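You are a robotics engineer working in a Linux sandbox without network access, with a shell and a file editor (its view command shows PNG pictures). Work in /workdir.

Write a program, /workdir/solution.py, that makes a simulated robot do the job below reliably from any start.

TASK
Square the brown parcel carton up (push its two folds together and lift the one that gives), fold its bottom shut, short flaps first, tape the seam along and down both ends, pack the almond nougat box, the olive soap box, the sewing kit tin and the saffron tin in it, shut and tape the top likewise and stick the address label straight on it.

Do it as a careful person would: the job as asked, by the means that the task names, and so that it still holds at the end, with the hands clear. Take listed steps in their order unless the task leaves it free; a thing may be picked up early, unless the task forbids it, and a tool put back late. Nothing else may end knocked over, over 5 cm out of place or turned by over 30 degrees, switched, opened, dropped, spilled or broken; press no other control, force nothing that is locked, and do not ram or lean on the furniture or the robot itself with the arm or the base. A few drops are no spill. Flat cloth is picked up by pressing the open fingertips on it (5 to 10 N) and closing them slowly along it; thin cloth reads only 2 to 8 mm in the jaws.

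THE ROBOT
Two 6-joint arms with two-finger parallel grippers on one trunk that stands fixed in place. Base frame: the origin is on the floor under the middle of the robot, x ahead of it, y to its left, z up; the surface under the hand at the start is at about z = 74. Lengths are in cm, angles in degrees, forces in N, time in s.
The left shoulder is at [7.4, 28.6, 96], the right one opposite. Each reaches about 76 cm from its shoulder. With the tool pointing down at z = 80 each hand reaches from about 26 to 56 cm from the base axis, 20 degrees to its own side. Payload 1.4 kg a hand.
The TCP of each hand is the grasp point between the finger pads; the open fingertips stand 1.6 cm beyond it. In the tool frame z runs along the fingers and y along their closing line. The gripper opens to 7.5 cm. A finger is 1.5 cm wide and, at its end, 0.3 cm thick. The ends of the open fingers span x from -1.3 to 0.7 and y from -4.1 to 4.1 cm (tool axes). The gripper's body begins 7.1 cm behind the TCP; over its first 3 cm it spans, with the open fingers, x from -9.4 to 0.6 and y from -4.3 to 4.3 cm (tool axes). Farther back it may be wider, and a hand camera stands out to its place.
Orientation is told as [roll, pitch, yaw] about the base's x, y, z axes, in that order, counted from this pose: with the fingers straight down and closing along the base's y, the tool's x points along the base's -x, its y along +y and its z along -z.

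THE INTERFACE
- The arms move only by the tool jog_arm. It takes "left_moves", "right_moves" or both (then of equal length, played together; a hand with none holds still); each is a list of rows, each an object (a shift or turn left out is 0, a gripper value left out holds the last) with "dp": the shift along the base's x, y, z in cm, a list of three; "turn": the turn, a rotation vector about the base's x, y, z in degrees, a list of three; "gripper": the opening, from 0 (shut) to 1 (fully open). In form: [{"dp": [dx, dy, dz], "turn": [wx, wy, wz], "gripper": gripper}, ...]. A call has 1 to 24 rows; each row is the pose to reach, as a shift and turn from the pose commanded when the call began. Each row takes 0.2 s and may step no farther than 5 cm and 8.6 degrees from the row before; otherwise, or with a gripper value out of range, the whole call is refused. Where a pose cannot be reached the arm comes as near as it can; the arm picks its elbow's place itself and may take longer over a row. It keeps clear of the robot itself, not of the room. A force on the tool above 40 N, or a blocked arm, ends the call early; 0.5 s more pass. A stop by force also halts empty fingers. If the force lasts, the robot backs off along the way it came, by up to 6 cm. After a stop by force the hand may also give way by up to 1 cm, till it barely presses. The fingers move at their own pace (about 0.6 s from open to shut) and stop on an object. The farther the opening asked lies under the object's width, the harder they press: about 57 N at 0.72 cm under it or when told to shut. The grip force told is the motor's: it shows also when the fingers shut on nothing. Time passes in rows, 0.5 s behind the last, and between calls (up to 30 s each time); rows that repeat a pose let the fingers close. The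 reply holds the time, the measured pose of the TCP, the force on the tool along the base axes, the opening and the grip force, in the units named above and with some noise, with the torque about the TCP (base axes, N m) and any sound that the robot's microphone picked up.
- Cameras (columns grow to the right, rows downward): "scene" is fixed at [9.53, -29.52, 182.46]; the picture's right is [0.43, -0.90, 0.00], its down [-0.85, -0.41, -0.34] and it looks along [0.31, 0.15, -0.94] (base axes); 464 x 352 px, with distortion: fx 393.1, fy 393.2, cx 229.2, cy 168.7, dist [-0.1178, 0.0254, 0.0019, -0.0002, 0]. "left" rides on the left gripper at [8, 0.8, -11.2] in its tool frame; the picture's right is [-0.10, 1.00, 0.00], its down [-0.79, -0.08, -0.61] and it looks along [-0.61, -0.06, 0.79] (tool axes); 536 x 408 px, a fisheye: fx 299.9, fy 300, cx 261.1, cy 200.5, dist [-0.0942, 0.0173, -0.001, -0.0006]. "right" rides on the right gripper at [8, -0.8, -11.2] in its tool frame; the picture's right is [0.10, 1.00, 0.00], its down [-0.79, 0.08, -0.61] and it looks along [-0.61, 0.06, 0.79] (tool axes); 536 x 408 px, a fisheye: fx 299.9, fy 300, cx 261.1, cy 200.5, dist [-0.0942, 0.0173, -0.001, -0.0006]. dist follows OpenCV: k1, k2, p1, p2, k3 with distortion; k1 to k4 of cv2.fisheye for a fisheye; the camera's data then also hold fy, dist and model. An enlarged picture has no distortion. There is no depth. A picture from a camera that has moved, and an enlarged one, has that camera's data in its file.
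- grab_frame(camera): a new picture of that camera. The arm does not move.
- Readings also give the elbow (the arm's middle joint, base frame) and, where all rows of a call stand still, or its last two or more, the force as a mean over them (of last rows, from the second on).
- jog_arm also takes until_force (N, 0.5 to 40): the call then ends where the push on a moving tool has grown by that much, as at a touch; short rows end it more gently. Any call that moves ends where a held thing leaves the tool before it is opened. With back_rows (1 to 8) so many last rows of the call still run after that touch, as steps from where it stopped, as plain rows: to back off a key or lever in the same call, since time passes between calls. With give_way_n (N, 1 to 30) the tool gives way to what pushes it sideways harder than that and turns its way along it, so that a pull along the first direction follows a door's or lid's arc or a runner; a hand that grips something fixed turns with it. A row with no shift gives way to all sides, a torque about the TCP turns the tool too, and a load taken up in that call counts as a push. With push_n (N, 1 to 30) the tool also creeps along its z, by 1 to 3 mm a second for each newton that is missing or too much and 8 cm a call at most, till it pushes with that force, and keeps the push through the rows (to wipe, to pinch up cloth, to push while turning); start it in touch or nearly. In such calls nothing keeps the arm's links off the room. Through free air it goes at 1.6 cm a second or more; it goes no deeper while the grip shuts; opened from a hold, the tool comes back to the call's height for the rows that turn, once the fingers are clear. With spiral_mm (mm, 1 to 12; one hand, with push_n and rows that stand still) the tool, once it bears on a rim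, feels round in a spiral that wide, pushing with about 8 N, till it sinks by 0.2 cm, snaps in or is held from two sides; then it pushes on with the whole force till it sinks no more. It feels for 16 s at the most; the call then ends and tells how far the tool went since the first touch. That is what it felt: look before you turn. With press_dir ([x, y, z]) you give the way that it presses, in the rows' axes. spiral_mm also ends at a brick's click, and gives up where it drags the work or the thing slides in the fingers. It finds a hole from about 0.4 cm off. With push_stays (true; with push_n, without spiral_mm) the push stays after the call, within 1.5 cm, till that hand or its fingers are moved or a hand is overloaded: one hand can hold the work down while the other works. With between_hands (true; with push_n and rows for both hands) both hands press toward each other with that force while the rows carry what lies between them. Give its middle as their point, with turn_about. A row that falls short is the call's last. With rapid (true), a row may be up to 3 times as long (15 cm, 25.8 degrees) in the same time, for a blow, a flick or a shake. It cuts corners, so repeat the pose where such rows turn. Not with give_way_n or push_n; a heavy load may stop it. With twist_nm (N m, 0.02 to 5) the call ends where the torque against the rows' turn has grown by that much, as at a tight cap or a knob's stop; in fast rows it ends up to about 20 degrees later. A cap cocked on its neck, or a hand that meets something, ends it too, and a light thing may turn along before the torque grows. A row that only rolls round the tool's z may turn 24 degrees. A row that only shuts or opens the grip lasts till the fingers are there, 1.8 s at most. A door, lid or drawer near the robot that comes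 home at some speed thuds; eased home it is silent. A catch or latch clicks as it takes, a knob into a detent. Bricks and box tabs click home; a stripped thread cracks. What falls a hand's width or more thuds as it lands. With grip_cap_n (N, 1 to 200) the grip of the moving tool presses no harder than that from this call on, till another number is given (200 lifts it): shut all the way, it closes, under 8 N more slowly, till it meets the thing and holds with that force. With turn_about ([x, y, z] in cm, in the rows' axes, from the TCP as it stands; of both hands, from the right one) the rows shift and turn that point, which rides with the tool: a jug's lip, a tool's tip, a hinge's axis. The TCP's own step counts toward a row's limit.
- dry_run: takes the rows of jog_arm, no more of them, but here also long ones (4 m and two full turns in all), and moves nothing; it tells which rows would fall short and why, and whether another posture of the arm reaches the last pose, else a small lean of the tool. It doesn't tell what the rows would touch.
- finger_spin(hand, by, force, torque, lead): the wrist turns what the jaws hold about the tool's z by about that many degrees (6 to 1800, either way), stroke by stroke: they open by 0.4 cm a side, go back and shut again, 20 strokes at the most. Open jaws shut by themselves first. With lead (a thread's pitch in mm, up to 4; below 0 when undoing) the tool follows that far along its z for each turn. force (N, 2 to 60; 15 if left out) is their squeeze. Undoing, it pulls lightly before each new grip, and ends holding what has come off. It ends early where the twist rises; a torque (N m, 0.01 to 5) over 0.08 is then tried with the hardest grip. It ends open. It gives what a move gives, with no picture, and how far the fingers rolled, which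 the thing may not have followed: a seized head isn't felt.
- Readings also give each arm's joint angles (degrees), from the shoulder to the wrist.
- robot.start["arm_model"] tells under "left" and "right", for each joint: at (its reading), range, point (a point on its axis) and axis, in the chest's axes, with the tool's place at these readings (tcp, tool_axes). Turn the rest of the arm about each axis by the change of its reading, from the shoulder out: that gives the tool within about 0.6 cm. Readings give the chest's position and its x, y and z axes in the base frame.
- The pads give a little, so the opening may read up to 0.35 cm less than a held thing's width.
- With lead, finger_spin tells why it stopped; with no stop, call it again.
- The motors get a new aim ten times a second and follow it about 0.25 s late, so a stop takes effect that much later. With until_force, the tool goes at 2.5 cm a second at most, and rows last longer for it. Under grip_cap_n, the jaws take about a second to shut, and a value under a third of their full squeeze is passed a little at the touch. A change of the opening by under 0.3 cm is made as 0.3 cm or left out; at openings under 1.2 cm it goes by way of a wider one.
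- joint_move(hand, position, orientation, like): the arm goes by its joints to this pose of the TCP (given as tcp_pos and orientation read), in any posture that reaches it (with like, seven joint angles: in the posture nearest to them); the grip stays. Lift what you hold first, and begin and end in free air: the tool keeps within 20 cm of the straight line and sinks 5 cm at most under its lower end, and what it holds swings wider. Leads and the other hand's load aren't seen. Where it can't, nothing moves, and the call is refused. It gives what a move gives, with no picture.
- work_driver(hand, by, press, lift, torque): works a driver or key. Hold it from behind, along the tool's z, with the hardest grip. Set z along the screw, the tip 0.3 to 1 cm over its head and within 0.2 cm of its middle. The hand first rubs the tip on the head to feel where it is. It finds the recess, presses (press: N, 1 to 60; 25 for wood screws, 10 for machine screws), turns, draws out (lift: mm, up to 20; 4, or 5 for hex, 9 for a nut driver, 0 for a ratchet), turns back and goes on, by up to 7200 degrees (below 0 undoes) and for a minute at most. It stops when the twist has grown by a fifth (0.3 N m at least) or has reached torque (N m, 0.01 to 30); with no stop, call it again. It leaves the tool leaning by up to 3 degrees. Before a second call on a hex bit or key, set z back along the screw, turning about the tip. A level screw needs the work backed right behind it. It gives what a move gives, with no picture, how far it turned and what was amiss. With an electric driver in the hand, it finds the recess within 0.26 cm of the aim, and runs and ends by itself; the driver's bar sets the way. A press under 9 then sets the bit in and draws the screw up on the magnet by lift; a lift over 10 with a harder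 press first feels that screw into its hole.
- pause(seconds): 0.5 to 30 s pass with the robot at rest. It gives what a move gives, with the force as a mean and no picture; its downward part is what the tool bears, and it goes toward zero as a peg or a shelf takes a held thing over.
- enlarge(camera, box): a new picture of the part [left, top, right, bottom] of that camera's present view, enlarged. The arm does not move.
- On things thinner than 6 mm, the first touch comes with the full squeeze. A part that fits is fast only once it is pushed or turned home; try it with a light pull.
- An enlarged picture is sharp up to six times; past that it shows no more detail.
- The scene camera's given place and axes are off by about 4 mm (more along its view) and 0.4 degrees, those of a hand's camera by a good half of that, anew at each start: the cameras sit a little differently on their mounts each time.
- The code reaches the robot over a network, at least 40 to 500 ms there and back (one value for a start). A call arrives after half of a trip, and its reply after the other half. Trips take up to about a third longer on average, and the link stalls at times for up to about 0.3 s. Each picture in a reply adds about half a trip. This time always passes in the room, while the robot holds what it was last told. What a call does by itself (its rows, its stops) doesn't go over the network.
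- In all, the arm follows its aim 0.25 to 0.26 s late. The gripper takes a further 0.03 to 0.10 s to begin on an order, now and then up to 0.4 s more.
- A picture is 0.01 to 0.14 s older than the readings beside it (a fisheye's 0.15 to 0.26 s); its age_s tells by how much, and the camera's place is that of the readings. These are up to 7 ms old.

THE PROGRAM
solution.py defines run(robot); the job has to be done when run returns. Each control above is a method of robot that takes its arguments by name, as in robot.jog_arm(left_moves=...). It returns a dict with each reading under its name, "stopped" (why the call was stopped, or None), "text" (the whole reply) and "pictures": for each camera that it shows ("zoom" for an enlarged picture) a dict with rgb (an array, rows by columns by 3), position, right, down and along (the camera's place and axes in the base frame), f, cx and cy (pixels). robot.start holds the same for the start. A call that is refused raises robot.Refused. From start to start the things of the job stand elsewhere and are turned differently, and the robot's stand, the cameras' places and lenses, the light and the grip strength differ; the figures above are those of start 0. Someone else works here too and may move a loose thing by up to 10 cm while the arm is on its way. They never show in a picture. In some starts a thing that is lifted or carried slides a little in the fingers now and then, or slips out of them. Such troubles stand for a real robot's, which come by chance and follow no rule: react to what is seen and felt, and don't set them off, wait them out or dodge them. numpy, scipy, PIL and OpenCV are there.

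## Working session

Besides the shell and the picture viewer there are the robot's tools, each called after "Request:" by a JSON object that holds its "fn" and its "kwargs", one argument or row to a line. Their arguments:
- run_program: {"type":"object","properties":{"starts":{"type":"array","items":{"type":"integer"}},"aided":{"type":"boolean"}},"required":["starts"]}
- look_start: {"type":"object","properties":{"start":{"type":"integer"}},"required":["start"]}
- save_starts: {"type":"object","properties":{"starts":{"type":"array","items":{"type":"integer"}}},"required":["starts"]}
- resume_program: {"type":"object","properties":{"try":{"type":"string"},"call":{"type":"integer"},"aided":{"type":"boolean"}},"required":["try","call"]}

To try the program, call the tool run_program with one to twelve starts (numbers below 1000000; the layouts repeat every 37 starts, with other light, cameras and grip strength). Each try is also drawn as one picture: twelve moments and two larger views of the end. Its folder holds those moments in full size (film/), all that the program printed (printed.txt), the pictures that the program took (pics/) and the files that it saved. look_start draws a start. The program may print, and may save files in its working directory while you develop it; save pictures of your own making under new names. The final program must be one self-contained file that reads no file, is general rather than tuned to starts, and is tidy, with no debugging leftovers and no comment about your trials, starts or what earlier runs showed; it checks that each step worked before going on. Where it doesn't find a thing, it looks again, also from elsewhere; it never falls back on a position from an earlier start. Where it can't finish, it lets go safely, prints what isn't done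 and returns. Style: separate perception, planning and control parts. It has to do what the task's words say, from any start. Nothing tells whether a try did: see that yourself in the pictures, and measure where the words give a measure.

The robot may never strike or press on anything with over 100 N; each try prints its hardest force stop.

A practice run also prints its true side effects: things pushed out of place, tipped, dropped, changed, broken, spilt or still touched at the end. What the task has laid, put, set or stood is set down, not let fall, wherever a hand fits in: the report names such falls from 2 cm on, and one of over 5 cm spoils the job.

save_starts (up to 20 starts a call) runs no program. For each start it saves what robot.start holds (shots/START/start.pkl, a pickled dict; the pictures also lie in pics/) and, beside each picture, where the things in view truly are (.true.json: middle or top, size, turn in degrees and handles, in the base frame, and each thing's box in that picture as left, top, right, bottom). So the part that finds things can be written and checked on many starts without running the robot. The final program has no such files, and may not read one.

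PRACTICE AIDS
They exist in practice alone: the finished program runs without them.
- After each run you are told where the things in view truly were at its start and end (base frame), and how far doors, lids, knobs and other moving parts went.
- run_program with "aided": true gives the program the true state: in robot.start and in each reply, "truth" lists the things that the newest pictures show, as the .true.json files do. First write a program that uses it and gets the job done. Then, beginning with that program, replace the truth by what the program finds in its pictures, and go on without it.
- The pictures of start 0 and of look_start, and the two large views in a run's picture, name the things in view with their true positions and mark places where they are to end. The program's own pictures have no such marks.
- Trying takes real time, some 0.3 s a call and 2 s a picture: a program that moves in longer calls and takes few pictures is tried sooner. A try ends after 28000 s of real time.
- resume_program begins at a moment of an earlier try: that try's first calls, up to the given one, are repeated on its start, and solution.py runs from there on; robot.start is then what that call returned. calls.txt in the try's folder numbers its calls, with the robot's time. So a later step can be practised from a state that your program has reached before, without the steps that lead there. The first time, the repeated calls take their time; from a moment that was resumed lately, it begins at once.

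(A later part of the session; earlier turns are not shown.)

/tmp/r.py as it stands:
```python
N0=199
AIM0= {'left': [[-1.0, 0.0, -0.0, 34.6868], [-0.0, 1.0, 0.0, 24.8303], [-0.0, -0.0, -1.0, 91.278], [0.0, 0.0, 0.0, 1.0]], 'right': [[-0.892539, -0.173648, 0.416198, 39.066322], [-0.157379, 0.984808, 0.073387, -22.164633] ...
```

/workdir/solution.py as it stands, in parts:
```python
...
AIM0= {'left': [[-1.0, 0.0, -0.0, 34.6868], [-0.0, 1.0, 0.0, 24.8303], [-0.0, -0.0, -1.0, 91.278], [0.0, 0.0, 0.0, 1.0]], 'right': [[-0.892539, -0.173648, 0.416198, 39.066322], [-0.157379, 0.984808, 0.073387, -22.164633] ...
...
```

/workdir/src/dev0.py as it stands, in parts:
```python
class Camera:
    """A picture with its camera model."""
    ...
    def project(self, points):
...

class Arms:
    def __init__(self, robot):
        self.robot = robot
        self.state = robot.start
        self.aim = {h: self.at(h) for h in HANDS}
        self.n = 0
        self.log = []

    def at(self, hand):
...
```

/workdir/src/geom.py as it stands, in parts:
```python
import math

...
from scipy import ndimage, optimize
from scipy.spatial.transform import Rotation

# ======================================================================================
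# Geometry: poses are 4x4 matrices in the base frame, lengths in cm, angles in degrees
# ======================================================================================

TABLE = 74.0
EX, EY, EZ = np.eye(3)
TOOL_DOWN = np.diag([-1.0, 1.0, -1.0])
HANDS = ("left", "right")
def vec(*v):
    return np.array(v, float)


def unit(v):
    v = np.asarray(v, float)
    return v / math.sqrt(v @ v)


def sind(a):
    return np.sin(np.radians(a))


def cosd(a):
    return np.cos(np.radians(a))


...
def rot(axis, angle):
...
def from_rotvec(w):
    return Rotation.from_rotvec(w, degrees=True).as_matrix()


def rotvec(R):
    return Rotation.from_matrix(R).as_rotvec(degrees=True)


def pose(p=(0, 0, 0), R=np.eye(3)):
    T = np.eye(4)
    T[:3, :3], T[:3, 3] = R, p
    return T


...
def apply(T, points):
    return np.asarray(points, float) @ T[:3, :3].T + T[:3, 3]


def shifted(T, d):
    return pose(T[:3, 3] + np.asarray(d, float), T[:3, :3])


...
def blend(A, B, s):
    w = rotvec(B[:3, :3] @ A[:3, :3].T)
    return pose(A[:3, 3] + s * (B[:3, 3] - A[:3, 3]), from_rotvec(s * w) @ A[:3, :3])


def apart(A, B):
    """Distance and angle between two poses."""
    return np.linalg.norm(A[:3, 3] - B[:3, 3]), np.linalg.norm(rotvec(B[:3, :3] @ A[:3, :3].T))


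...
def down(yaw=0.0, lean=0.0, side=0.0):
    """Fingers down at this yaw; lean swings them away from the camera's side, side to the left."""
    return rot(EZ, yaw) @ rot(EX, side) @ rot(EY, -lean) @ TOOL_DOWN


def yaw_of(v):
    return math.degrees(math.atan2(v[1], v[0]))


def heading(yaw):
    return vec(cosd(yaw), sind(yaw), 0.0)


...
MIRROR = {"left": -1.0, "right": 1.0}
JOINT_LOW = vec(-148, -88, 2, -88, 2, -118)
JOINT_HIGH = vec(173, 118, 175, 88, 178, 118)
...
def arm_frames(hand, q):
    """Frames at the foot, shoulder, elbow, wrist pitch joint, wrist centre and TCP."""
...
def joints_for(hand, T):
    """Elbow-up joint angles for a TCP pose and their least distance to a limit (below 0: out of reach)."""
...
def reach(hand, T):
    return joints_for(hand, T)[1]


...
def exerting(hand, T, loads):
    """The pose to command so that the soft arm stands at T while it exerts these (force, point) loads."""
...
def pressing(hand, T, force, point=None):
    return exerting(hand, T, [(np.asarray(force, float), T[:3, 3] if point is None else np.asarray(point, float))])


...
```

View /workdir/v/m.png

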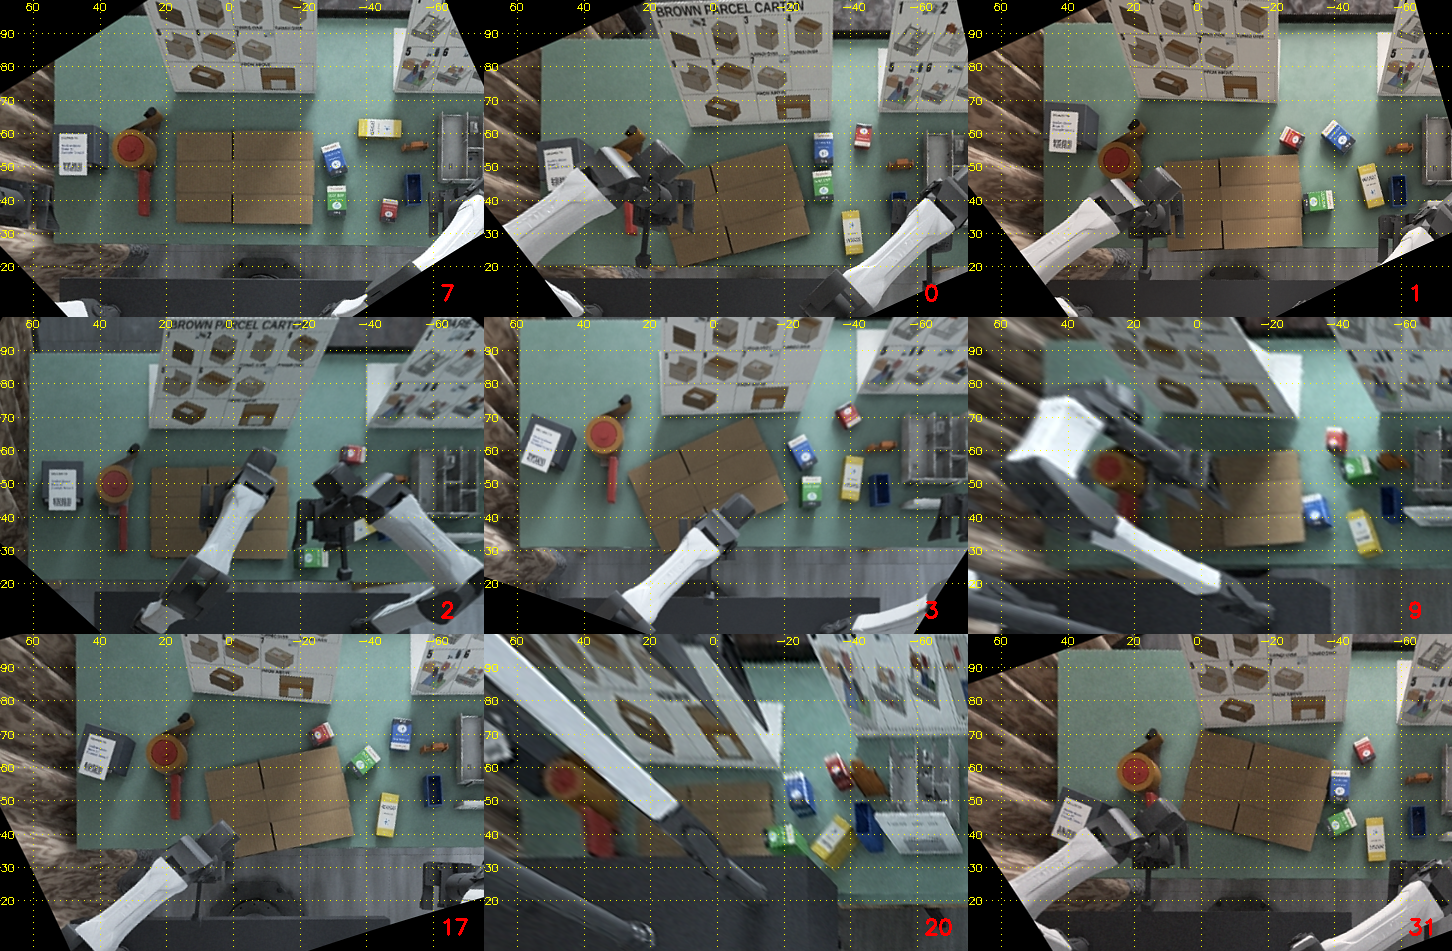

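```bash
cd /workdir; python3 - <<'EOF'
s=open('src/dev0.py').read()
i=s.index('class Arms:')
open('src/camera.py','w').write('\n\n# ======================================================================================\n# Perception\n# ======================================================================================\n\n'+s[:i].rstrip()+'\n')
EOF
cat > src/plan.py <<'EOF'


# ======================================================================================
# Planning: the robot is a set of balls (x, y, z, radius), the room a set of blocks
# ======================================================================================

FINGER_END = np.array([(x, y, 1.6) for x in (-1.3, 0.7) for y in (-0.3, 0.3)])
HAND_BODY = np.array(
    [(x, y, -8.6, 1.5) for x in (-7.9, -4.4, -0.9) for y in (-2.8, 0, 2.8)]
    + [(x, y, -7.2, 0.1) for x in (-9.3, -7, -4.4, -2, 0.5) for y in (-4.2, 4.2)]
    + [(-9.3, y, -7.2, 0.1) for y in (-2, 0, 2)]
    + [(-4.4, 0, -12.5, 3.7), (-4.4, 0, -16.6, 3.7), (1, 0, -13, 1.5), (4, 0, -13, 1.5), (8, 0, -12, 2.6)])
UPPER_ARM_BODY = np.array([(0, 0, z, 4.2) for z in (0, 7, 14, 20, 26.4)])
FOREARM_BODY = np.array([(x, 0, 6, 3.7) for x in (3, 7, 11, 15, 20, 24.5)])


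def block(T, size):
    return T, np.asarray(size, float) / 2


def span(low, high):
    return block(pose((vec(*low) + vec(*high)) / 2), vec(*high) - vec(*low))


def placed(T, balls):
    return np.column_stack([apply(T, balls[:, :3]), balls[:, 3]])


def finger_balls(opening, tips):
    balls = []
    for s in ((0.0, 0.18) if tips else ()) + (0.36, 0.55, 0.78):
        half = (1 - s) * (opening / 2 + 0.2) + s * 3.9
        balls += [(x, y, 1.6 - 8.7 * s, 0.1) for x in (0.6, -0.4 - 2.8 * s, -1.3 - 5.7 * s) for y in (-half, half)]
    return np.array(balls)


class Body:
    """One arm with its hand at some opening, and whatever it holds (balls in the tool frame)."""

    def __init__(self, hand, opening=0.0, held=None, tips=True):
        self.hand = hand
        self.tool = np.vstack([finger_balls(opening, tips), HAND_BODY] + ([] if held is None else [held]))

    def at_joints(self, q):
        _, shoulder, elbow, _, _, tcp = arm_frames(self.hand, q)
        return np.vstack([placed(tcp, self.tool), placed(elbow, FOREARM_BODY), placed(shoulder, UPPER_ARM_BODY)])

    def at(self, T):
        return self.at_joints(joints_for(self.hand, T)[0])


class Obstacles:
    """Blocks, and the balls of the other arm, to keep clear of."""

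    def __init__(self, blocks, balls=None):
        self.middles = np.array([T[:3, 3] for T, _ in blocks])
        self.axes = np.array([T[:3, :3] for T, _ in blocks])
        self.halves = np.array([half for _, half in blocks])
        self.balls = balls

    def gap(self, balls):
        d = np.abs((balls[None, :, :3] - self.middles[:, None]) @ self.axes) - self.halves[:, None]
        least = (np.linalg.norm(np.maximum(d, 0), axis=2) + np.minimum(d.max(axis=2), 0) - balls[:, 3]).min()
        return least if self.balls is None else min(least, arms_gap(balls, self.balls))


def arms_gap(A, B):
    return (cdist(A[:, :3], B[:, :3]) - A[:, 3:] - B[:, 3]).min() - 1.0


def margin(body, poses, obstacles, enough=-99.0):
    """The least room (cm) that these poses leave to obstacles and to the arm's limits."""
    solved = [joints_for(body.hand, T) for T in poses]
    least = min(spare for _, spare in solved) / 3
    for q, _ in solved:
        if least < enough:
            break
        least = min(least, obstacles.gap(body.at_joints(q)))
    return least


def best_of(body, options, stroke, obstacles, ample=2.0):
    """Of (cost, choice) options the choice whose stroke leaves most room, for the least cost."""
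    best, found = (-99.0, None), -99.0
    for cost, choice in sorted(options, key=lambda option: option[0]):
        if ample - cost <= best[0]:
            break
        room = margin(body, stroke(choice), obstacles, best[0] + cost)
        if min(room, ample) - cost > best[0]:
            best, found = (min(room, ample) - cost, choice), room
    return best[1], found


def touching(point, R, push):
    """TCP pose with the foremost corner of the shut fingertips, along push, at this point."""
    ahead = FINGER_END @ (R.T @ np.asarray(push, float))
    weight = np.exp(6 * (ahead - ahead.max()) / np.linalg.norm(push))
    return pose(np.asarray(point, float) - R @ (weight @ FINGER_END / weight.sum()), R)


def pushing(hand, point, R, push, force):
    """Command that has the shut fingertips push along push with this force at this point."""
    return pressing(hand, touching(point, R, push), force * unit(push), point)


def joint_line(qa, qb, every):
    n = max(1, math.ceil(np.abs((qb - qa) * vec(1.6, 1.5, 1.2, 1, 1, 0.8)).max() / every))
    return [qa + (qb - qa) * k / n for k in range(1, n + 1)]


def rest_pose(hand):
    """Out to the side, where the arm hides nothing of the table."""
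    side = -MIRROR[hand]
    return pose((20, side * 55, 102), down(side * 60, 20))


def route(body, A, B, obstacles):
    """Joint way points from A to B through free air, and the room by which the way falls short."""
    hand = body.hand
    poses = [A, B]
    for T in (A, B):
        back = T @ pose((0, 0, -7))
        poses += [back, shifted(T, 6 * EZ), shifted(T, 13 * EZ), shifted(back, 10 * EZ), shifted(T, 22 * EZ)]
    side = -MIRROR[hand]
    poses += [rest_pose(hand)] + [pose((x, side * y, z), down(side * (y - 30), lean))
                                  for x, y, z, lean in ((36, 28, 100, 10), (38, 26, 112, 55), (42, 8, 112, 55))]
    solved = [joints_for(hand, T) for T in poses]
    nodes = [np.clip(q, JOINT_LOW, JOINT_HIGH) for k, (q, spare) in enumerate(solved) if k < 2 or spare > 1]
    ends = [(T[:3, 3], obstacles.gap(body.at_joints(q))) for T, q in zip((A, B), nodes)]

    def lack(qa, qb):
        worst = 0.0
        for q in joint_line(qa, qb, 4.0):
            tcp = arm_frames(hand, q)[-1][:3, 3]
            wanted = min([2.5] + [gap - 0.4 + 0.12 * np.linalg.norm(tcp - p) for p, gap in ends])
            worst = max(worst, wanted - obstacles.gap(body.at_joints(q)))
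        return worst

    lacks = {}
    costs = np.array([[np.abs(qa - qb).max() + 0.3 * np.abs(qa - qb).sum() + 5 for qb in nodes] for qa in nodes])
    while True:
        before = dijkstra(costs, indices=0, return_predecessors=True)[1]
        way = [1]
        while way[0] != 0:
            way.insert(0, before[way[0]])
        edges = list(zip(way, way[1:]))
        unknown = [edge for edge in edges if edge not in lacks]
        if not unknown:
            return [nodes[k] for k in way], max(lacks[edge] for edge in edges)
        for i, j in unknown:
            lacks[i, j] = lacks[j, i] = lack(nodes[i], nodes[j])
            costs[i, j] = costs[j, i] = costs[i, j] + 400 * lacks[i, j] + 1000 * (lacks[i, j] > 1)


# --------------------------------------------------------------------------------------
# The things of the job
# --------------------------------------------------------------------------------------

LONG, SHORT, WALL, FLAP, CARD = 24.35, 17.35, 10.1, 8.5, 0.35
SIDES = {"left": (EY, LONG), "right": (-EY, LONG), "far": (EX, SHORT), "near": (-EX, SHORT)}


class Carton:
    """The squared carton. Its frame lies amid the walls, y along the long ones, z along the tube.

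    upper and lower hold how far the flaps at its +z and -z ends are folded in (90: shut)."""

    def __init__(self, T, upper=0.0, lower=0.0):
        self.T = T
        self.upper, self.lower = dict.fromkeys(SIDES, upper), dict.fromkeys(SIDES, lower)

    @property
    def yaw(self):
        return yaw_of(self.T[:3, 1]) - 90

    def moved(self, T):
        other = Carton(T)
        other.upper, other.lower = dict(self.upper), dict(self.lower)
        return other

    def outward(self, side):
        return self.T[:3, :3] @ SIDES[side][0]

    def flap_frame(self, side, angle, end=1):
        """Frame on a flap's crease: z along the flap, x out of its outer face."""
        out, across = SIDES[side]
        x, z = out * cosd(angle) + end * EZ * sind(angle), end * EZ * cosd(angle) - out * sind(angle)
        lift = CARD * (side in ("near", "far"))
        return self.T @ pose(out * across / 2 + end * EZ * (WALL / 2 + lift), np.column_stack([x, np.cross(z, x), z]))

    def blocks(self, without=()):
        found = []
        for side, (out, across) in SIDES.items():
            width = LONG + SHORT - across
            wall = self.flap_frame(side, 0)
            found.append(block(pose(apply(self.T, out * across / 2), wall[:3, :3]), (CARD, width, WALL)))
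            for end, angles in ((1, self.upper), (-1, self.lower)):
                if end < 0 or side not in without:
                    middle = self.flap_frame(side, angles[side], end) @ pose((0, 0, FLAP / 2))
                    found.append(block(middle, (CARD, width, FLAP)))
        return found


class Room:
    """What is known to stand around: lists of blocks by name, and the carton."""

    def __init__(self):
        self.things = {"table": [span((17, -120, 60), (120, 80, TABLE))],
                       "trunk": [span((-10, -52, 60), (15.5, 52, 85))]}
        self.carton = None

    def blocks(self, without=()):
        found = [b for name, blocks in self.things.items() if name not in without for b in blocks]
        if self.carton is not None and "carton" not in without:
            found += self.carton.blocks(without)
        return found
EOF
cat > src/control.py <<'EOF'


# ======================================================================================
# Control
# ======================================================================================

class Failure(Exception):
    """A step could not be done."""


def other(hand):
    return HANDS[hand == "left"]


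class Arms:
    """Moves the two arms and keeps track of what they were last told."""

    def __init__(self, robot, room):
        self.robot, self.room = robot, room
        self.state = dict(robot.start)
        self.aim = {hand: self.at(hand) for hand in HANDS}
        self.held = dict.fromkeys(HANDS)
        self.weight = dict.fromkeys(HANDS)
        self.unsure = set()
        self.heard = []

    def at(self, hand):
        R = Rotation.from_euler("xyz", self.state[hand + "_orientation"], degrees=True).as_matrix()
        return pose(self.state[hand + "_tcp_pos"], R @ TOOL_DOWN)

    def fingertip(self, hand):
        return apply(self.at(hand), FINGER_END.mean(axis=0))

    def opening(self, hand):
        return self.state[hand + "_opening"]

    def force(self, hand):
        return vec(*self.state[hand + "_ft_force"])

    def body(self, hand, opening=None, tips=True):
        return Body(hand, self.opening(hand) if opening is None else opening, self.held[hand], tips)

    def obstacles(self, hand=None, without=()):
        """The room and, if a hand is named, the other arm as it stands."""
        balls = None if hand is None else self.body(other(hand)).at(self.at(other(hand)))
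        return Obstacles(self.room.blocks(without), balls)

    def call(self, name, **arguments):
        reply = getattr(self.robot, name)(**arguments)
        self.state.update(reply)
        self.heard += [sound.strip() for sound in (reply.get("heard") or "").split(",") if sound.strip()]
        return reply

    def look(self, camera):
        return Camera(self.call("grab_frame", camera=camera)["pictures"][camera])

    def enlarge(self, camera, box):
        return Camera(self.call("enlarge", camera=camera, box=[int(b) for b in box])["pictures"]["zoom"])

    def wait(self, seconds):
        while seconds >= 0.5:
            self.call("pause", seconds=min(seconds, 30))
            seconds -= 30

    def bearing(self, hand, T, loads=()):
        """The command that holds the hand at T with what it carries, and with these further loads."""
        carried = [] if self.weight[hand] is None else [(self.weight[hand][0] * EZ, apply(T, self.weight[hand][1]))]
        return exerting(hand, T, carried + list(loads))

    def play(self, rows, grip=None, **options):
        """Send rows of poses, as many for each hand. Returns None, or why the arms stopped short."""
        for first in range(0, len(next(iter(rows.values()))), 24):
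            moves = {}
            for hand, poses in rows.items():
                A = self.aim[hand]
                jaws = {"gripper": grip[hand] / 7.5} if grip and hand in grip else {}
                moves[hand + "_moves"] = [dict(dp=(T[:3, 3] - A[:3, 3]).tolist(),
                                               turn=rotvec(T[:3, :3] @ A[:3, :3].T).tolist(), **jaws)
                                          for T in poses[first:first + 24]]
            reply = self.call("jog_arm", **moves, **options)
            stop = reply["stopped"] or next((key for key in reply if "out of reach" in key), None)
            for hand, poses in rows.items():
                self.aim[hand] = self.bearing(hand, self.at(hand)) if stop else poses[first:first + 24][-1]
            if stop:
                self.unsure |= set(rows)
                return stop
        return None

    def move(self, ways, step=3.0, turn=6.0, hold=1, grip=None, **options):
        """Go through way points, a list for each hand, on straight lines and in step with each other."""
        rows = {hand: [] for hand in ways}
        last = {hand: self.aim[hand] for hand in ways}
        for k in range(max(len(way) for way in ways.values())):
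            goal = {hand: way[min(k, len(way) - 1)] for hand, way in ways.items()}
            count = max(1, *(math.ceil(max(d / step, a / turn) - 1e-6) for d, a in
                             (apart(last[hand], goal[hand]) for hand in ways)))
            for hand in ways:
                rows[hand] += [blend(last[hand], goal[hand], (i + 1) / count) for i in range(count)]
            last = goal
        return self.play({hand: rows[hand] + [last[hand]] * hold for hand in ways}, grip, **options)

    def grip(self, hand, opening, force=200, hold=2):
        self.move({hand: [self.aim[hand]]}, hold=hold, grip={hand: opening}, grip_cap_n=force)
        return self.opening(hand)

    def travel(self, goals, grip=None, without=()):
        """Bring hands to these poses through free air, round whatever is in the way."""
        for attempt in range(3):
            stop = None
            for ways in self.schedule(goals, grip or {}, without):
                ways = {hand: [self.bearing(hand, arm_frames(hand, q)[-1]) for q in way] for hand, way in ways.items()}
                slow = any(self.weight[hand] for hand in ways)
                stop = stop or self.move(ways, step=3.5 if slow else 4.8, turn=5.0 if slow else 7.5, grip=grip)
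            if stop is None:
                for hand in self.unsure & set(goals):
                    self.unsure.discard(hand)
                    self.aim[hand] = self.bearing(hand, self.at(hand))
                    self.move({hand: [self.bearing(hand, goals[hand])]})
                return
        raise Failure("an arm cannot get to where it is needed")

    def schedule(self, goals, grip, without):
        """Joint rows for the hands: together if they stay apart, else one after the other."""
        bodies = {hand: self.body(hand, max(self.opening(hand), grip.get(hand, 0))) for hand in HANDS}
        blocks, plans = self.room.blocks(without), []
        for order in itertools.permutations(goals):
            stands, ways, worst = {hand: self.at(hand) for hand in HANDS}, {}, 0.0
            for hand in order:
                obstacles = Obstacles(blocks, bodies[other(hand)].at(stands[other(hand)]))
                nodes, lack = route(bodies[hand], stands[hand], goals[hand], obstacles)
                ways[hand] = [q for qa, qb in zip(nodes, nodes[1:]) for q in joint_line(qa, qb, 6.5)]
                stands[hand], worst = goals[hand], max(worst, lack)
            plans.append((worst, ways))
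            if worst < 0.3:
                break
        ways = min(plans, key=lambda plan: plan[0])[1]
        if len(ways) == 2:
            count = max(len(way) for way in ways.values())
            even = {hand: [way[math.ceil((k + 1) * len(way) / count) - 1] for k in range(count)]
                    for hand, way in ways.items()}
            if all(arms_gap(bodies["left"].at_joints(a), bodies["right"].at_joints(b)) > 2
                   for a, b in zip(even["left"], even["right"])):
                return [even]
        return [{hand: way} for hand, way in ways.items()]
EOF
sed -i 's/^import math$/import itertools\nimport math/; s/^from scipy.spatial.transform import Rotation/from scipy.sparse.csgraph import dijkstra\nfrom scipy.spatial.distance import cdist\nfrom scipy.spatial.transform import Rotation/' src/geom.py
cat > src/dev.py <<'EOF'


# ---- development only ----
import pickle
np.set_printoptions(suppress=True, linewidth=200, precision=2)
_Arms = Arms
class Arms(_Arms):
    def __init__(self, robot, room):
        super().__init__(robot, room)
        self.n = globals().get('N0', 0); self.log = []; self.extra = None
        if globals().get('AIM0'): self.aim = {h: np.array(T) for h, T in AIM0.items()}
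    def call(self, name, **k):
        r = super().call(name, **k); self.n += 1
        if r.get('heard'): print('  HEARD', self.n, r['heard'])
        if r.get('stopped'): print('  STOP', self.n, r['stopped'][:110])
        for key in r:
            if 'out of reach' in key: print('  SHORT', self.n, key[:5], r[key][:110])
        return r
    def play(self, rows, grip=None, **o):
        for h, P in rows.items():
            m = min((reach(h, T), k) for k, T in enumerate(P))
            if m[0] < -1.5: print('  !! reach', self.n, h, round(m[0], 1), np.round(joints_for(h, P[m[1]])[0]))
        s = super().play(rows, grip, **o)
        self.log.append((self.n, dict(self.aim))); pickle.dump(self.log, open('log.pkl', 'wb'))
        return s
    def truth(self):
        return {t["name"].replace("brown parcel carton ", ""): t for t in self.state.get("truth", [])}
    def show(self, tag="", hands=HANDS):
        s = f"[{self.n}] {tag}"
        for h in hands:
            T, A = self.at(h), self.aim[h]
            s += f" | {h[0]} {np.round(T[:3, 3], 1)} e{np.round(T[:3, 3] - A[:3, 3], 1)} r{np.round(rotvec(T[:3, :3] @ A[:3, :3].T), 0)} F{np.round(self.force(h), 0)} o{self.opening(h)}"
        print(s)
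    def zoom_at(self, P, r):
        if not hasattr(self, 'scene'): self.scene = self.look('scene')
        s = self.scene; u, v = s.project(np.array(P, float)); k = r * s.f[0] / np.linalg.norm(np.array(P) - s.T[:3, 3])
        return self.enlarge("scene", [max(0, u - k), max(0, v - k * .76), min(464, u + k), min(352, v + k * .76)])
_route = route
def route(body, A, B, obstacles):
    nodes, lack = _route(body, A, B, obstacles)
    if lack > .8: print('  route lacks', body.hand, round(lack, 1), len(nodes))
    return nodes, lack
def leaflet_blocks(foot, y, yaw=0):
    return [block(pose((foot, y, TABLE), rot(EZ, yaw) @ rot(EY, 32)) @ pose((5, 0, 15.5)), (10, 41, 31.5))]
def room7():
    r = Room()
    r.things.update(leaflet=leaflet_blocks(72, -3.5), gun=[block(pose((48, 26.3, 76.9)), (30.7, 12.5, 5.8))], feeder=[block(pose((53.1, 42.5, 77.7)), (16, 12, 7.6))],
                    goods=[span((30, -55, 74), (66, -27, 77.6))], rest=[span((30, -100, 74), (70, -55, 82))])
    return r
def flaps(a, tag=''):
    a.look('scene'); T = a.truth()
    print(f"[{a.n}] {tag}", {k.replace(" flap", "").replace("bottom", "b").replace("top", "t"): round(t["now"]) for k, t in T.items() if "now" in t and (abs(t["now"]) > 3 and "back wall" not in k)}, T.get("inside", {}).get("top"), T.get("inside", {}).get("yaw"))
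def boxrep(a, tag=''):
    a.look('scene'); T = a.truth(); g = lambda k, f: T.get(k, {}).get(f)
    ax = g('left wall', 'axis') or g('right wall', 'axis') or [0, 0, 0]
    print(f'[{a.n}]', tag, 'L', g('left wall', 'centre'), 'R', g('right wall', 'centre'), 'sq', g('left wall', 'now') or g('right wall', 'now'), 'tilt', round(math.degrees(math.atan2(ax[2], -ax[0]))),
          '| tips', *[np.round(a.fingertip(h), 1) for h in HANDS], 'F', *[np.round(a.force(h)) for h in HANDS])
EOF
cat > mk.sh <<'EOF'
#!/bin/bash
# experiment build: library + dev + extra files + stdin
cd /workdir; cat src/geom.py src/camera.py src/plan.py src/control.py src/dev.py "$@" - > solution.py
python3 -m py_compile solution.py
EOF
cat > /tmp/lib2.py <<'EOF'
for f in ('geom','camera','plan','control','dev'): exec(open(f'/workdir/src/{f}.py').read())
import json,glob,time
def load(p):
    d=json.load(open(p[:-4]+'.json')); d['rgb']=cv2.imread(p)[...,::-1].copy(); return Camera(d)
EOF
cat > /tmp/t.py <<'EOF'
exec(open('/tmp/lib2.py').read())
r=room7(); r.carton=Carton(pose((40.4,.3,87.6),rot(EZ,-35.5)),90,0)
for h in HANDS: print(joints_for(h,rest_pose(h)))
t=time.time()
b=Body('left'); O=Obstacles(r.blocks(),Body('right').at(rest_pose('right')))
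print(route(b,pose((34.7,25,91),down()),pose((45,-18,85),down(0,10,20)),O),time.time()-t)
# squeeze options
def opts(): return [(abs(y)/200+abs(l-10)/100+abs(abs(s)-45)/100,(y,l,s)) for y in range(-90,91,15) for l in (-10,10,30,50) for s in (-55,-40,-20,0,20,40,55)]
for h in HANDS:
    t=time.time()
    def stroke(c):
        p=apply(r.carton.T,SIDES[h][0]*12.5); return [touching(p,down(*c),-r.carton.outward(h))]
    print(h,best_of(Body(h,tips=False),opts(),stroke,Obstacles(r.blocks()),1.2),time.time()-t)
EOF
python3 /tmp/t.py
```

```text
(array([-60.79,  -5.15, 100.26,  64.89,  89.73,  -0.75]), np.float64(23.112348584009837))
(array([-60.79,  -5.15, 100.26,  64.89,  89.73,  -0.75]), np.float64(23.112348584009837))
  route lacks left 1.1 3
([array([  8.59,  15.55, 102.92,  61.53,  90.  ,   8.59]), array([ 8.59, 13.71, 91.45, 74.84, 90.  ,  8.59]), array([ 53.1 ,  79.47,  13.76,  88.  , 109.94,  53.11])], np.float64(1.13189111669554)) 0.11824798583984375
left ((0, 10, -55), np.float64(1.240268528318386)) 0.0024063587188720703
right ((-15, 10, 55), np.float64(1.4392044241314133)) 0.0035462379455566406
```

```bash
cd /workdir; cat > src/e_sq.py <<'EOF'
def tool_options():
    return [(abs(y)/200+abs(l-10)/100+abs(abs(s)-45)/100,(y,l,s)) for y in range(-90,91,15) for l in (-10,10,30,50) for s in (-55,-45,-20,0,20,45,55)]
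def plan_squeeze(a, cartons, spot):
    R={}
    for h in HANDS:
        body=Body(h,tips=False); best=(-99,None)
        obs=[Obstacles(a.room.blocks(['carton'])+c.blocks()) for c in cartons]
        for cost,ch in sorted(tool_options()):
            if 1.2-cost<best[0]: break
            m=1.2
            for c,o in zip(cartons,obs):
                T=touching(apply(c.T,SIDES[h][0]*12.4+spot),down(*ch),-c.outward(h))
                m=min(m,margin(body,[T],o))
                if m-cost<best[0]: break
            if m-cost>best[0]: best=(m-cost,ch)
        R[h]=down(*best[1]); print(h,best)
    return R
def sq_cmd(R,c,spot,F,out=0,up=0):
    W={}
    for h in HANDS:
        p=apply(c.T,SIDES[h][0]*(12.4+out)+spot); n=-c.outward(h)
        W[h]=pressing(h,touching(p,R[h],n),F*n+up*EZ,p)
    return W
def seq(L): return {h:[w[h] for w in L] for h in HANDS}
EOF
./mk.sh src/e_sq.py /tmp/r.py <<'EOF'
def run(robot):
    a=Arms(robot,room7()); c0=Carton(pose((40.4,.3,87.6),rot(EZ,-35.5)),90,0); a.room.carton=c0
    T1=pose((40,-4,87.6)); cs=[c0.moved(blend(c0.T,T1,s)) for s in np.linspace(0,1,6)]
    spot=vec(0,0,0); R=plan_squeeze(a,cs,spot)
    a.travel(sq_cmd(R,c0,spot,0,3),grip={'left':0,'right':0})
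    a.move(seq([sq_cmd(R,c0,spot,0),sq_cmd(R,c0,spot,5)]),step=1.2,grip_cap_n=200); boxrep(a,'pinched')
    a.move(seq([sq_cmd(R,c,spot,5) for c in cs]),step=1.5); boxrep(a,'yawed')
    c=a.room.carton=cs[-1]
    a.move(seq([sq_cmd(R,c,spot,0,2.5)]))
    spot=vec(-6.5,0,1); R=plan_squeeze(a,[c],spot)
    a.move(seq([sq_cmd(R,c,spot,0,2.5),sq_cmd(R,c,spot,0),sq_cmd(R,c,spot,7)]),step=1.2); boxrep(a,'pinched')
    for dz in (3,6,9):
        a.move(seq([sq_cmd(R,c.moved(shifted(c.T,dz*EZ)),spot,7,up=.7)]),step=1); boxrep(a,f'lift {dz}')
    a.wait(5); boxrep(a,'wait')
EOF
```

```text
(no output)
```

Request:
{"fn": "resume_program", "kwargs": {
  "try": "078_start7",
  "call": 199,
  "aided": true
}}

```text
start 7: the program ran to its end; ended at 435 s after 16 calls; force stops 0; side effects: none; picture: runs/080_start7/film.png
truly, at the start (base frame, cm): brown parcel carton middle [46.0, 4.5, 74.2], turned -90.0 degrees; almond nougat box middle [60.4, -43.7, 75.3], turned -1.0 degrees; brown parcel carton inside top [41.5, 4.5, 82.8], turned -90.0 degrees; olive soap box middle [39.0, -31.2, 75.7], turned -88.0 degrees; sewing kit tin middle [51.2, -30.5, 75.2], turned -71.0 degrees; saffron tin middle [36.4, -46.7, 75.2], turned -98.0 degrees; address label middle [50.5, 42.5, 81.5], turned -90.0 degrees; drawer front panel middle [38.3, -70.0, 77.6], turned -90.0 degrees; softener insert middle [42.5, -53.6, 75.9], turned -87.0 degrees; label feeder middle [53.1, 42.5, 77.7], turned -90.0 degrees; liquid detergent gate middle [55.0, -54.0, 76.8], turned -85.0 degrees; red tape gun middle [49.4, 26.5, 76.9], turned 0.0 degrees; soap drawer body middle [54.6, -70.0, 76.4], turned -90.0 degrees; bleach insert middle [41.5, -85.9, 75.9], turned -94.0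 degrees; brown parcel carton left bottom flap middle [37.0, 8.0, 74.9], turned to 0.0 degrees (shut 90.0, open 0.0); brown parcel carton left wall middle [46.0, 8.0, 74.9], turned to 2.0 degrees (shut 90.0, open 0.0)
truly, at the end (base frame, cm): brown parcel carton middle [27.1, -4.2, 87.6], turned -99.0 degrees; almond nougat box middle [60.4, -43.7, 75.3], turned -1.0 degrees; brown parcel carton inside top [35.6, -5.6, 92.1], turned -99.0 degrees; olive soap box middle [39.0, -31.2, 75.7], turned -88.0 degrees; sewing kit tin middle [51.2, -30.5, 75.2], turned -71.0 degrees; saffron tin middle [36.4, -46.7, 75.2], turned -98.0 degrees; address label middle [50.5, 42.5, 81.5], turned -90.0 degrees; brown parcel carton right bottom flap middle [34.5, -13.7, 91.6], turned to 99.3 degrees (shut 90.0, open 0.0); brown parcel carton left bottom flap middle [36.7, 2.0, 91.7], turned to 98.7 degrees (shut 90.0, open 0.0); brown parcel carton right wall middle [33.7, -17.9, 87.6], turned to 87.7 degrees (shut 90.0, open 0.0); brown parcel carton left wall middle [37.5, 6.2, 87.6], turned to 87.7 degrees (shut 90.0, open 0.0); brown parcel carton front bottom flap middle [31.3, -4.9, 92.7], turned to 90.4 degrees (shut 90.0, open 0.0); brown parcel carton back bottom flap middle [39.8, -6.9, 92.7], turned to 90.2 degrees (shut 90.0, open 0.0); brown parcel carton back wall middle [44.1, -7.6, 87.6], turned to 92.3 degrees (shut 90.0, open 0.0); brown parcel carton right top flap middle [33.7, -17.9, 78.7], turned to -0.1 degrees (shut 90.0, open 0.0); brown parcel carton left top flap middle [37.5, 6.2, 78.7], turned to -0.0 degrees (shut 90.0, open 0.0)
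truly, parts that move: brown parcel carton left bottom flap turns from 90 (shut) to 0 (open) degrees: 0 at the start, 0 to 98.7 on the way, 98.7 at the end; brown parcel carton left wall turns from 90 (shut) to 0 (open) degrees: 2 at the start, 2 to 87.7 on the way, 87.7 at the end; brown parcel carton right wall turns from 90 (shut) to 0 (open) degrees: 87.7 at the start, 87.7 to 87.7 on the way, 87.7 at the end; brown parcel carton right bottom flap turns from 90 (shut) to 0 (open) degrees: 99.6 at the start, 99.3 to 99.6 on the way, 99.3 at the end; brown parcel carton front bottom flap turns from 90 (shut) to 0 (open) degrees: 90.4 at the start, 90.4 to 90.4 on the way, 90.4 at the end; brown parcel carton left top flap turns from 90 (shut) to 0 (open) degrees: -0 at the start, -0 to -0 on the way, -0 at the end; brown parcel carton front top flap turns from 90 (shut) to 0 (open) degrees: 0.3 at the start, 0.3 to 0.3 on the way, 0.3 at the end; brown parcel carton back bottom flap turns from 90 (shut) to 0 (open) degrees: 90.2 at the start, 90.2 to 90.2 on the way, 90.2 at the end
left (np.float64(1.0402685283183968), (0, 10, -55))
right (1.025, (-15, 10, 55))
[202] pinched L [46.3, 9.0, 87.6] R [32.4, -11.1, 87.6] sq 87.7 tilt 90 | tips [46.8  9.2 87.8] [ 32.7 -12.   89.2] F [ 2.  1. -0.] [-2. -0. -1.]
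[204] yawed L [39.0, 7.9, 87.6] R [31.9, -15.4, 87.6] sq 87.7 tilt 90 | tips [40.6  7.7 88.2] [ 39.2 -18.5  88.5] F [ 2.  1. -0.] [-2.  1.  0.]
left (np.float64(1.1955022048215957), (0, 10, -45))
right (np.float64(1.1955022048215886), (0, 10, 45))
[207] pinched L [38.0, 6.0, 87.6] R [33.0, -17.8, 87.6] sq 87.7 tilt 90 | tips [33.9  7.3 89.8] [ 32.8 -18.1  90. ] F [0. 1. 0.] [ 1. -2. -0.]
[209] lift 3 L [37.5, 6.2, 87.6] R [33.7, -17.9, 87.6] sq 87.7 tilt 90 | tips [33.8  6.9 92.9] [ 32.7 -17.8  93.2] F [-0.  1. -2.] [ 1. -0. -1.]
[211] lift 6 L [37.5, 6.2, 87.6] R [33.7, -17.9, 87.6] sq 87.7 tilt 90 | tips [33.8  6.9 95.9] [ 32.7 -17.7  96. ] F [-1.  1. -2.] [-4.  1. -2.]
[213] lift 9 L [37.5, 6.2, 87.6] R [33.7, -17.9, 87.6] sq 87.7 tilt 90 | tips [33.8  6.9 98.8] [ 32.9 -17.7  99.1] F [-1.  0. -1.] [-0. -1. -1.]
[215] wait L [37.5, 6.2, 87.6] R [33.7, -17.9, 87.6] sq 87.7 tilt 90 | tips [33.8  6.9 98.9] [ 32.9 -17.7  99.1] F [-0. -0. -1.] [ 1.  1. -1.]
```

```bash
cd /workdir; ./mk.sh src/e_sq.py /tmp/r.py <<'EOF'
def run(robot):
    a=Arms(robot,room7()); c=Carton(pose((40.4,.3,87.6),rot(EZ,-35.5)),90,0); a.room.carton=c
    spot=vec(0,0,-1.3); R=plan_squeeze(a,[c],spot)
    a.travel(sq_cmd(R,c,spot,0,3),grip={'left':0,'right':0})
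    a.move(seq([sq_cmd(R,c,spot,0)]),step=1.2,grip_cap_n=200); boxrep(a,'0')
    for F in (5,10,14):
        a.move(seq([sq_cmd(R,c,spot,F)]),step=1.2); boxrep(a,f'F{F}')
    for dz in (1.5,3):
        c2=c.moved(shifted(c.T,dz*EZ)); a.move(seq([sq_cmd(R,c2,spot,14,up=.7)]),step=1); boxrep(a,f'lift {dz}')
    a.wait(3); boxrep(a,'wait')
    for F in (10,7,5,3):
        a.move(seq([sq_cmd(R,c2,spot,F,up=.7)]),step=1.2); boxrep(a,f'F{F}')
EOF
```

```text
(no output)
```

Request:
{"fn": "resume_program", "kwargs": {
  "try": "078_start7",
  "call": 199,
  "aided": true
}}

```text
start 7: the program ran to its end; ended at 430 s after 23 calls; force stops 0; side effects: none; picture: runs/081_start7/film.png
truly, at the start (base frame, cm): brown parcel carton middle [46.0, 4.5, 74.2], turned -90.0 degrees; almond nougat box middle [60.4, -43.7, 75.3], turned -1.0 degrees; brown parcel carton inside top [41.5, 4.5, 82.8], turned -90.0 degrees; olive soap box middle [39.0, -31.2, 75.7], turned -88.0 degrees; sewing kit tin middle [51.2, -30.5, 75.2], turned -71.0 degrees; saffron tin middle [36.4, -46.7, 75.2], turned -98.0 degrees; address label middle [50.5, 42.5, 81.5], turned -90.0 degrees; drawer front panel middle [38.3, -70.0, 77.6], turned -90.0 degrees; softener insert middle [42.5, -53.6, 75.9], turned -87.0 degrees; label feeder middle [53.1, 42.5, 77.7], turned -90.0 degrees; liquid detergent gate middle [55.0, -54.0, 76.8], turned -85.0 degrees; red tape gun middle [49.4, 26.5, 76.9], turned 0.0 degrees; soap drawer body middle [54.6, -70.0, 76.4], turned -90.0 degrees; bleach insert middle [41.5, -85.9, 75.9], turned -94.0 degrees; brown parcel carton left bottom flap middle [37.0, 8.0, 74.9], turned to 0.0 degrees (shut 90.0, open 0.0); brown parcel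 carton left wall middle [46.0, 8.0, 74.9], turned to 2.0 degrees (shut 90.0, open 0.0)
truly, at the end (base frame, cm): brown parcel carton middle [32.8, 3.4, 87.6], turned -118.0 degrees; almond nougat box middle [60.4, -43.7, 75.3], turned -1.0 degrees; brown parcel carton inside top [40.5, -0.6, 92.1], turned -118.0 degrees; olive soap box middle [39.0, -31.2, 75.7], turned -88.0 degrees; sewing kit tin middle [51.2, -30.5, 75.2], turned -71.0 degrees; saffron tin middle [36.4, -46.7, 75.2], turned -98.0 degrees; address label middle [50.5, 42.5, 81.5], turned -90.0 degrees; brown parcel carton left wall middle [46.1, 9.9, 87.6], turned to 87.7 degrees (shut 90.0, open 0.0); brown parcel carton right wall middle [34.7, -11.7, 87.6], turned to 87.7 degrees (shut 90.0, open 0.0); brown parcel carton left bottom flap middle [43.9, 6.2, 91.7], turned to 98.5 degrees (shut 90.0, open 0.0); brown parcel carton right bottom flap middle [36.8, -8.0, 91.6], turned to 99.1 degrees (shut 90.0, open 0.0); brown parcel carton left top flap middle [46.1, 9.9, 78.7], turned to -0.0 degrees (shut 90.0, open 0.0); brown parcel carton right top flap middle [34.7, -11.7, 78.7], turned to -0.1 degrees (shut 90.0, open 0.0); brown parcel carton front bottom flap middle [36.7, 1.4, 92.7], turned to 90.4 degrees (shut 90.0, open 0.0); brown parcel carton back bottom flap middle [44.1, -3.2, 92.7], turned to 90.2 degrees (shut 90.0, open 0.0); brown parcel carton back wall middle [47.9, -5.2, 87.6], turned to 92.3 degrees (shut 90.0, open 0.0)
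truly, parts that move: brown parcel carton left bottom flap turns from 90 (shut) to 0 (open) degrees: 0 at the start, 0 to 98.7 on the way, 98.5 at the end; brown parcel carton left wall turns from 90 (shut) to 0 (open) degrees: 2 at the start, 2 to 87.7 on the way, 87.7 at the end; brown parcel carton right wall turns from 90 (shut) to 0 (open) degrees: 87.7 at the start, 87.7 to 87.7 on the way, 87.7 at the end; brown parcel carton right bottom flap turns from 90 (shut) to 0 (open) degrees: 99.6 at the start, 99.1 to 99.6 on the way, 99.1 at the end; brown parcel carton front bottom flap turns from 90 (shut) to 0 (open) degrees: 90.4 at the start, 90.4 to 90.4 on the way, 90.4 at the end; brown parcel carton left top flap turns from 90 (shut) to 0 (open) degrees: -0 at the start, -0 to -0 on the way, -0 at the end; brown parcel carton front top flap turns from 90 (shut) to 0 (open) degrees: 0.3 at the start, 0.3 to 0.3 on the way, 0.3 at the end; brown parcel carton back bottom flap turns from 90 (shut) to 0 (open) degrees: 90.2 at the start, 90.2 to 90.2 on the way, 90.2 at the end
left (np.float64(1.0402685283183914), (0, 10, -55))
right (1.05, (-30, 10, 45))
[202] 0 L [47.5, 10.2, 87.6] R [33.4, -9.6, 87.6] sq 87.7 tilt 90 | tips [48.6 10.8 86.1] [ 32.2 -12.9  86.6] F [ 3.  1. -0.] [-4. -3.  0.]
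[204] F5 L [46.5, 9.2, 87.6] R [32.6, -10.8, 87.6] sq 87.7 tilt 90 | tips [47.1  9.4 86.4] [ 33.7 -12.   88.3] F [0. 1. 0.] [-1. -1. -1.]
[206] F10 L [46.5, 9.3, 87.6] R [32.7, -10.8, 87.7] sq 87.7 tilt 90 | tips [46.8  9.3 86.4] [ 33.8 -11.9  88.5] F [4. 5. 1.] [-4. -4. -0.]
[208] F14 L [46.5, 9.3, 87.6] R [32.8, -10.9, 87.8] sq 87.7 tilt 90 | tips [46.7  9.1 86.5] [ 33.9 -11.9  88.7] F [ 8.  8. -0.] [-6. -9. -1.]
[210] lift 1.5 L [46.1, 9.8, 88.3] R [33.3, -10.9, 89.6] sq 87.7 tilt 88 | tips [46.5  9.4 87.3] [ 34.4 -11.9  90.6] F [ 5.  9. -3.] [-6. -9. -2.]
[212] lift 3 L [46.2, 10.1, 89.4] R [33.8, -10.8, 91.6] sq 87.7 tilt 88 | tips [46.6  9.6 88.4] [ 35.  -11.7  92.6] F [ 5. 10. -4.] [-5. -9. -1.]
[214] wait L [46.2, 10.1, 89.4] R [33.8, -10.8, 91.7] sq 87.7 tilt 88 | tips [46.6  9.6 88.4] [ 35.  -11.7  92.7] F [ 6.  9. -4.] [-5. -9.  0.]
[216] F10 L [46.0, 9.9, 87.6] R [34.8, -11.7, 89.0] sq 87.7 tilt 92 | tips [46.7  9.7 88.8] [ 34.6 -11.7  92.4] F [ 8.  6. -2.] [-2. -4. -1.]
[218] F7 L [46.1, 9.9, 87.6] R [34.7, -11.7, 87.6] sq 87.7 tilt 90 | tips [47.   9.6 89.2] [ 34.3 -11.8  92.1] F [ 1.  3. -1.] [-6. -4. -1.]
[220] F5 L [46.1, 9.9, 87.6] R [34.7, -11.7, 87.6] sq 87.7 tilt 90 | tips [47.2  9.6 89.4] [ 34.2 -11.8  92. ] F [1. 0. 0.] [ 1.  0. -0.]
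[222] F3 L [46.1, 9.9, 87.6] R [34.7, -11.7, 87.6] sq 87.7 tilt 90 | tips [47.3  9.7 89.5] [ 33.8 -12.1  91.4] F [-1. -0. -0.] [ 1.  0. -0.]
```

```bash
cd /workdir; cat >> src/e_sq.py <<'EOF'
def trimmed(W,trim): return {h:pose(T[:3,3]+trim[h][0],from_rotvec(trim[h][1])@T[:3,:3]) for h,T in W.items()}
def get_trim(a,W): return {h:(T[:3,3]-a.at(h)[:3,3],rotvec(T[:3,:3]@a.at(h)[:3,:3].T)) for h,T in W.items()}
def tilt(a,yaw):
    T=a.truth(); ax=T.get('left wall',T.get('right wall',{})).get('axis',[0,0,0]); return round(math.degrees(math.atan2(ax[2],-heading(yaw)@ax)))
EOF
./mk.sh src/e_sq.py /tmp/r.py <<'EOF'
def run(robot):
    a=Arms(robot,room7()); c=Carton(pose((40.4,.3,87.6),rot(EZ,-35.5)),90,0); a.room.carton=c
    spot=vec(-5.5,0,0.5); R=plan_squeeze(a,[c],spot)
    a.travel(sq_cmd(R,c,spot,0,4),grip={'left':0,'right':0})
    W=sq_cmd(R,c,spot,0,1); a.move(seq([W]),step=1.2,grip_cap_n=200); tr=get_trim(a,W); print(tr)
    a.move(seq([trimmed(sq_cmd(R,c,spot,0,-.3),tr)]),step=1.2); boxrep(a,'0'); print([apply(c.T,SIDES[h][0]*12.4+spot) for h in HANDS])
    for F in (8,15):
        a.move(seq([trimmed(sq_cmd(R,c,spot,F,-.3),tr)]),step=1.2); boxrep(a,f'F{F}')
    for dz in (3,6,9,12):
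        c2=c.moved(shifted(c.T,dz*EZ)); a.move(seq([trimmed(sq_cmd(R,c2,spot,15,-.3,up=.7),tr)]),step=1); boxrep(a,f'lift {dz}'); print(tilt(a,-35.5))
EOF
```

```text
(no output)
```

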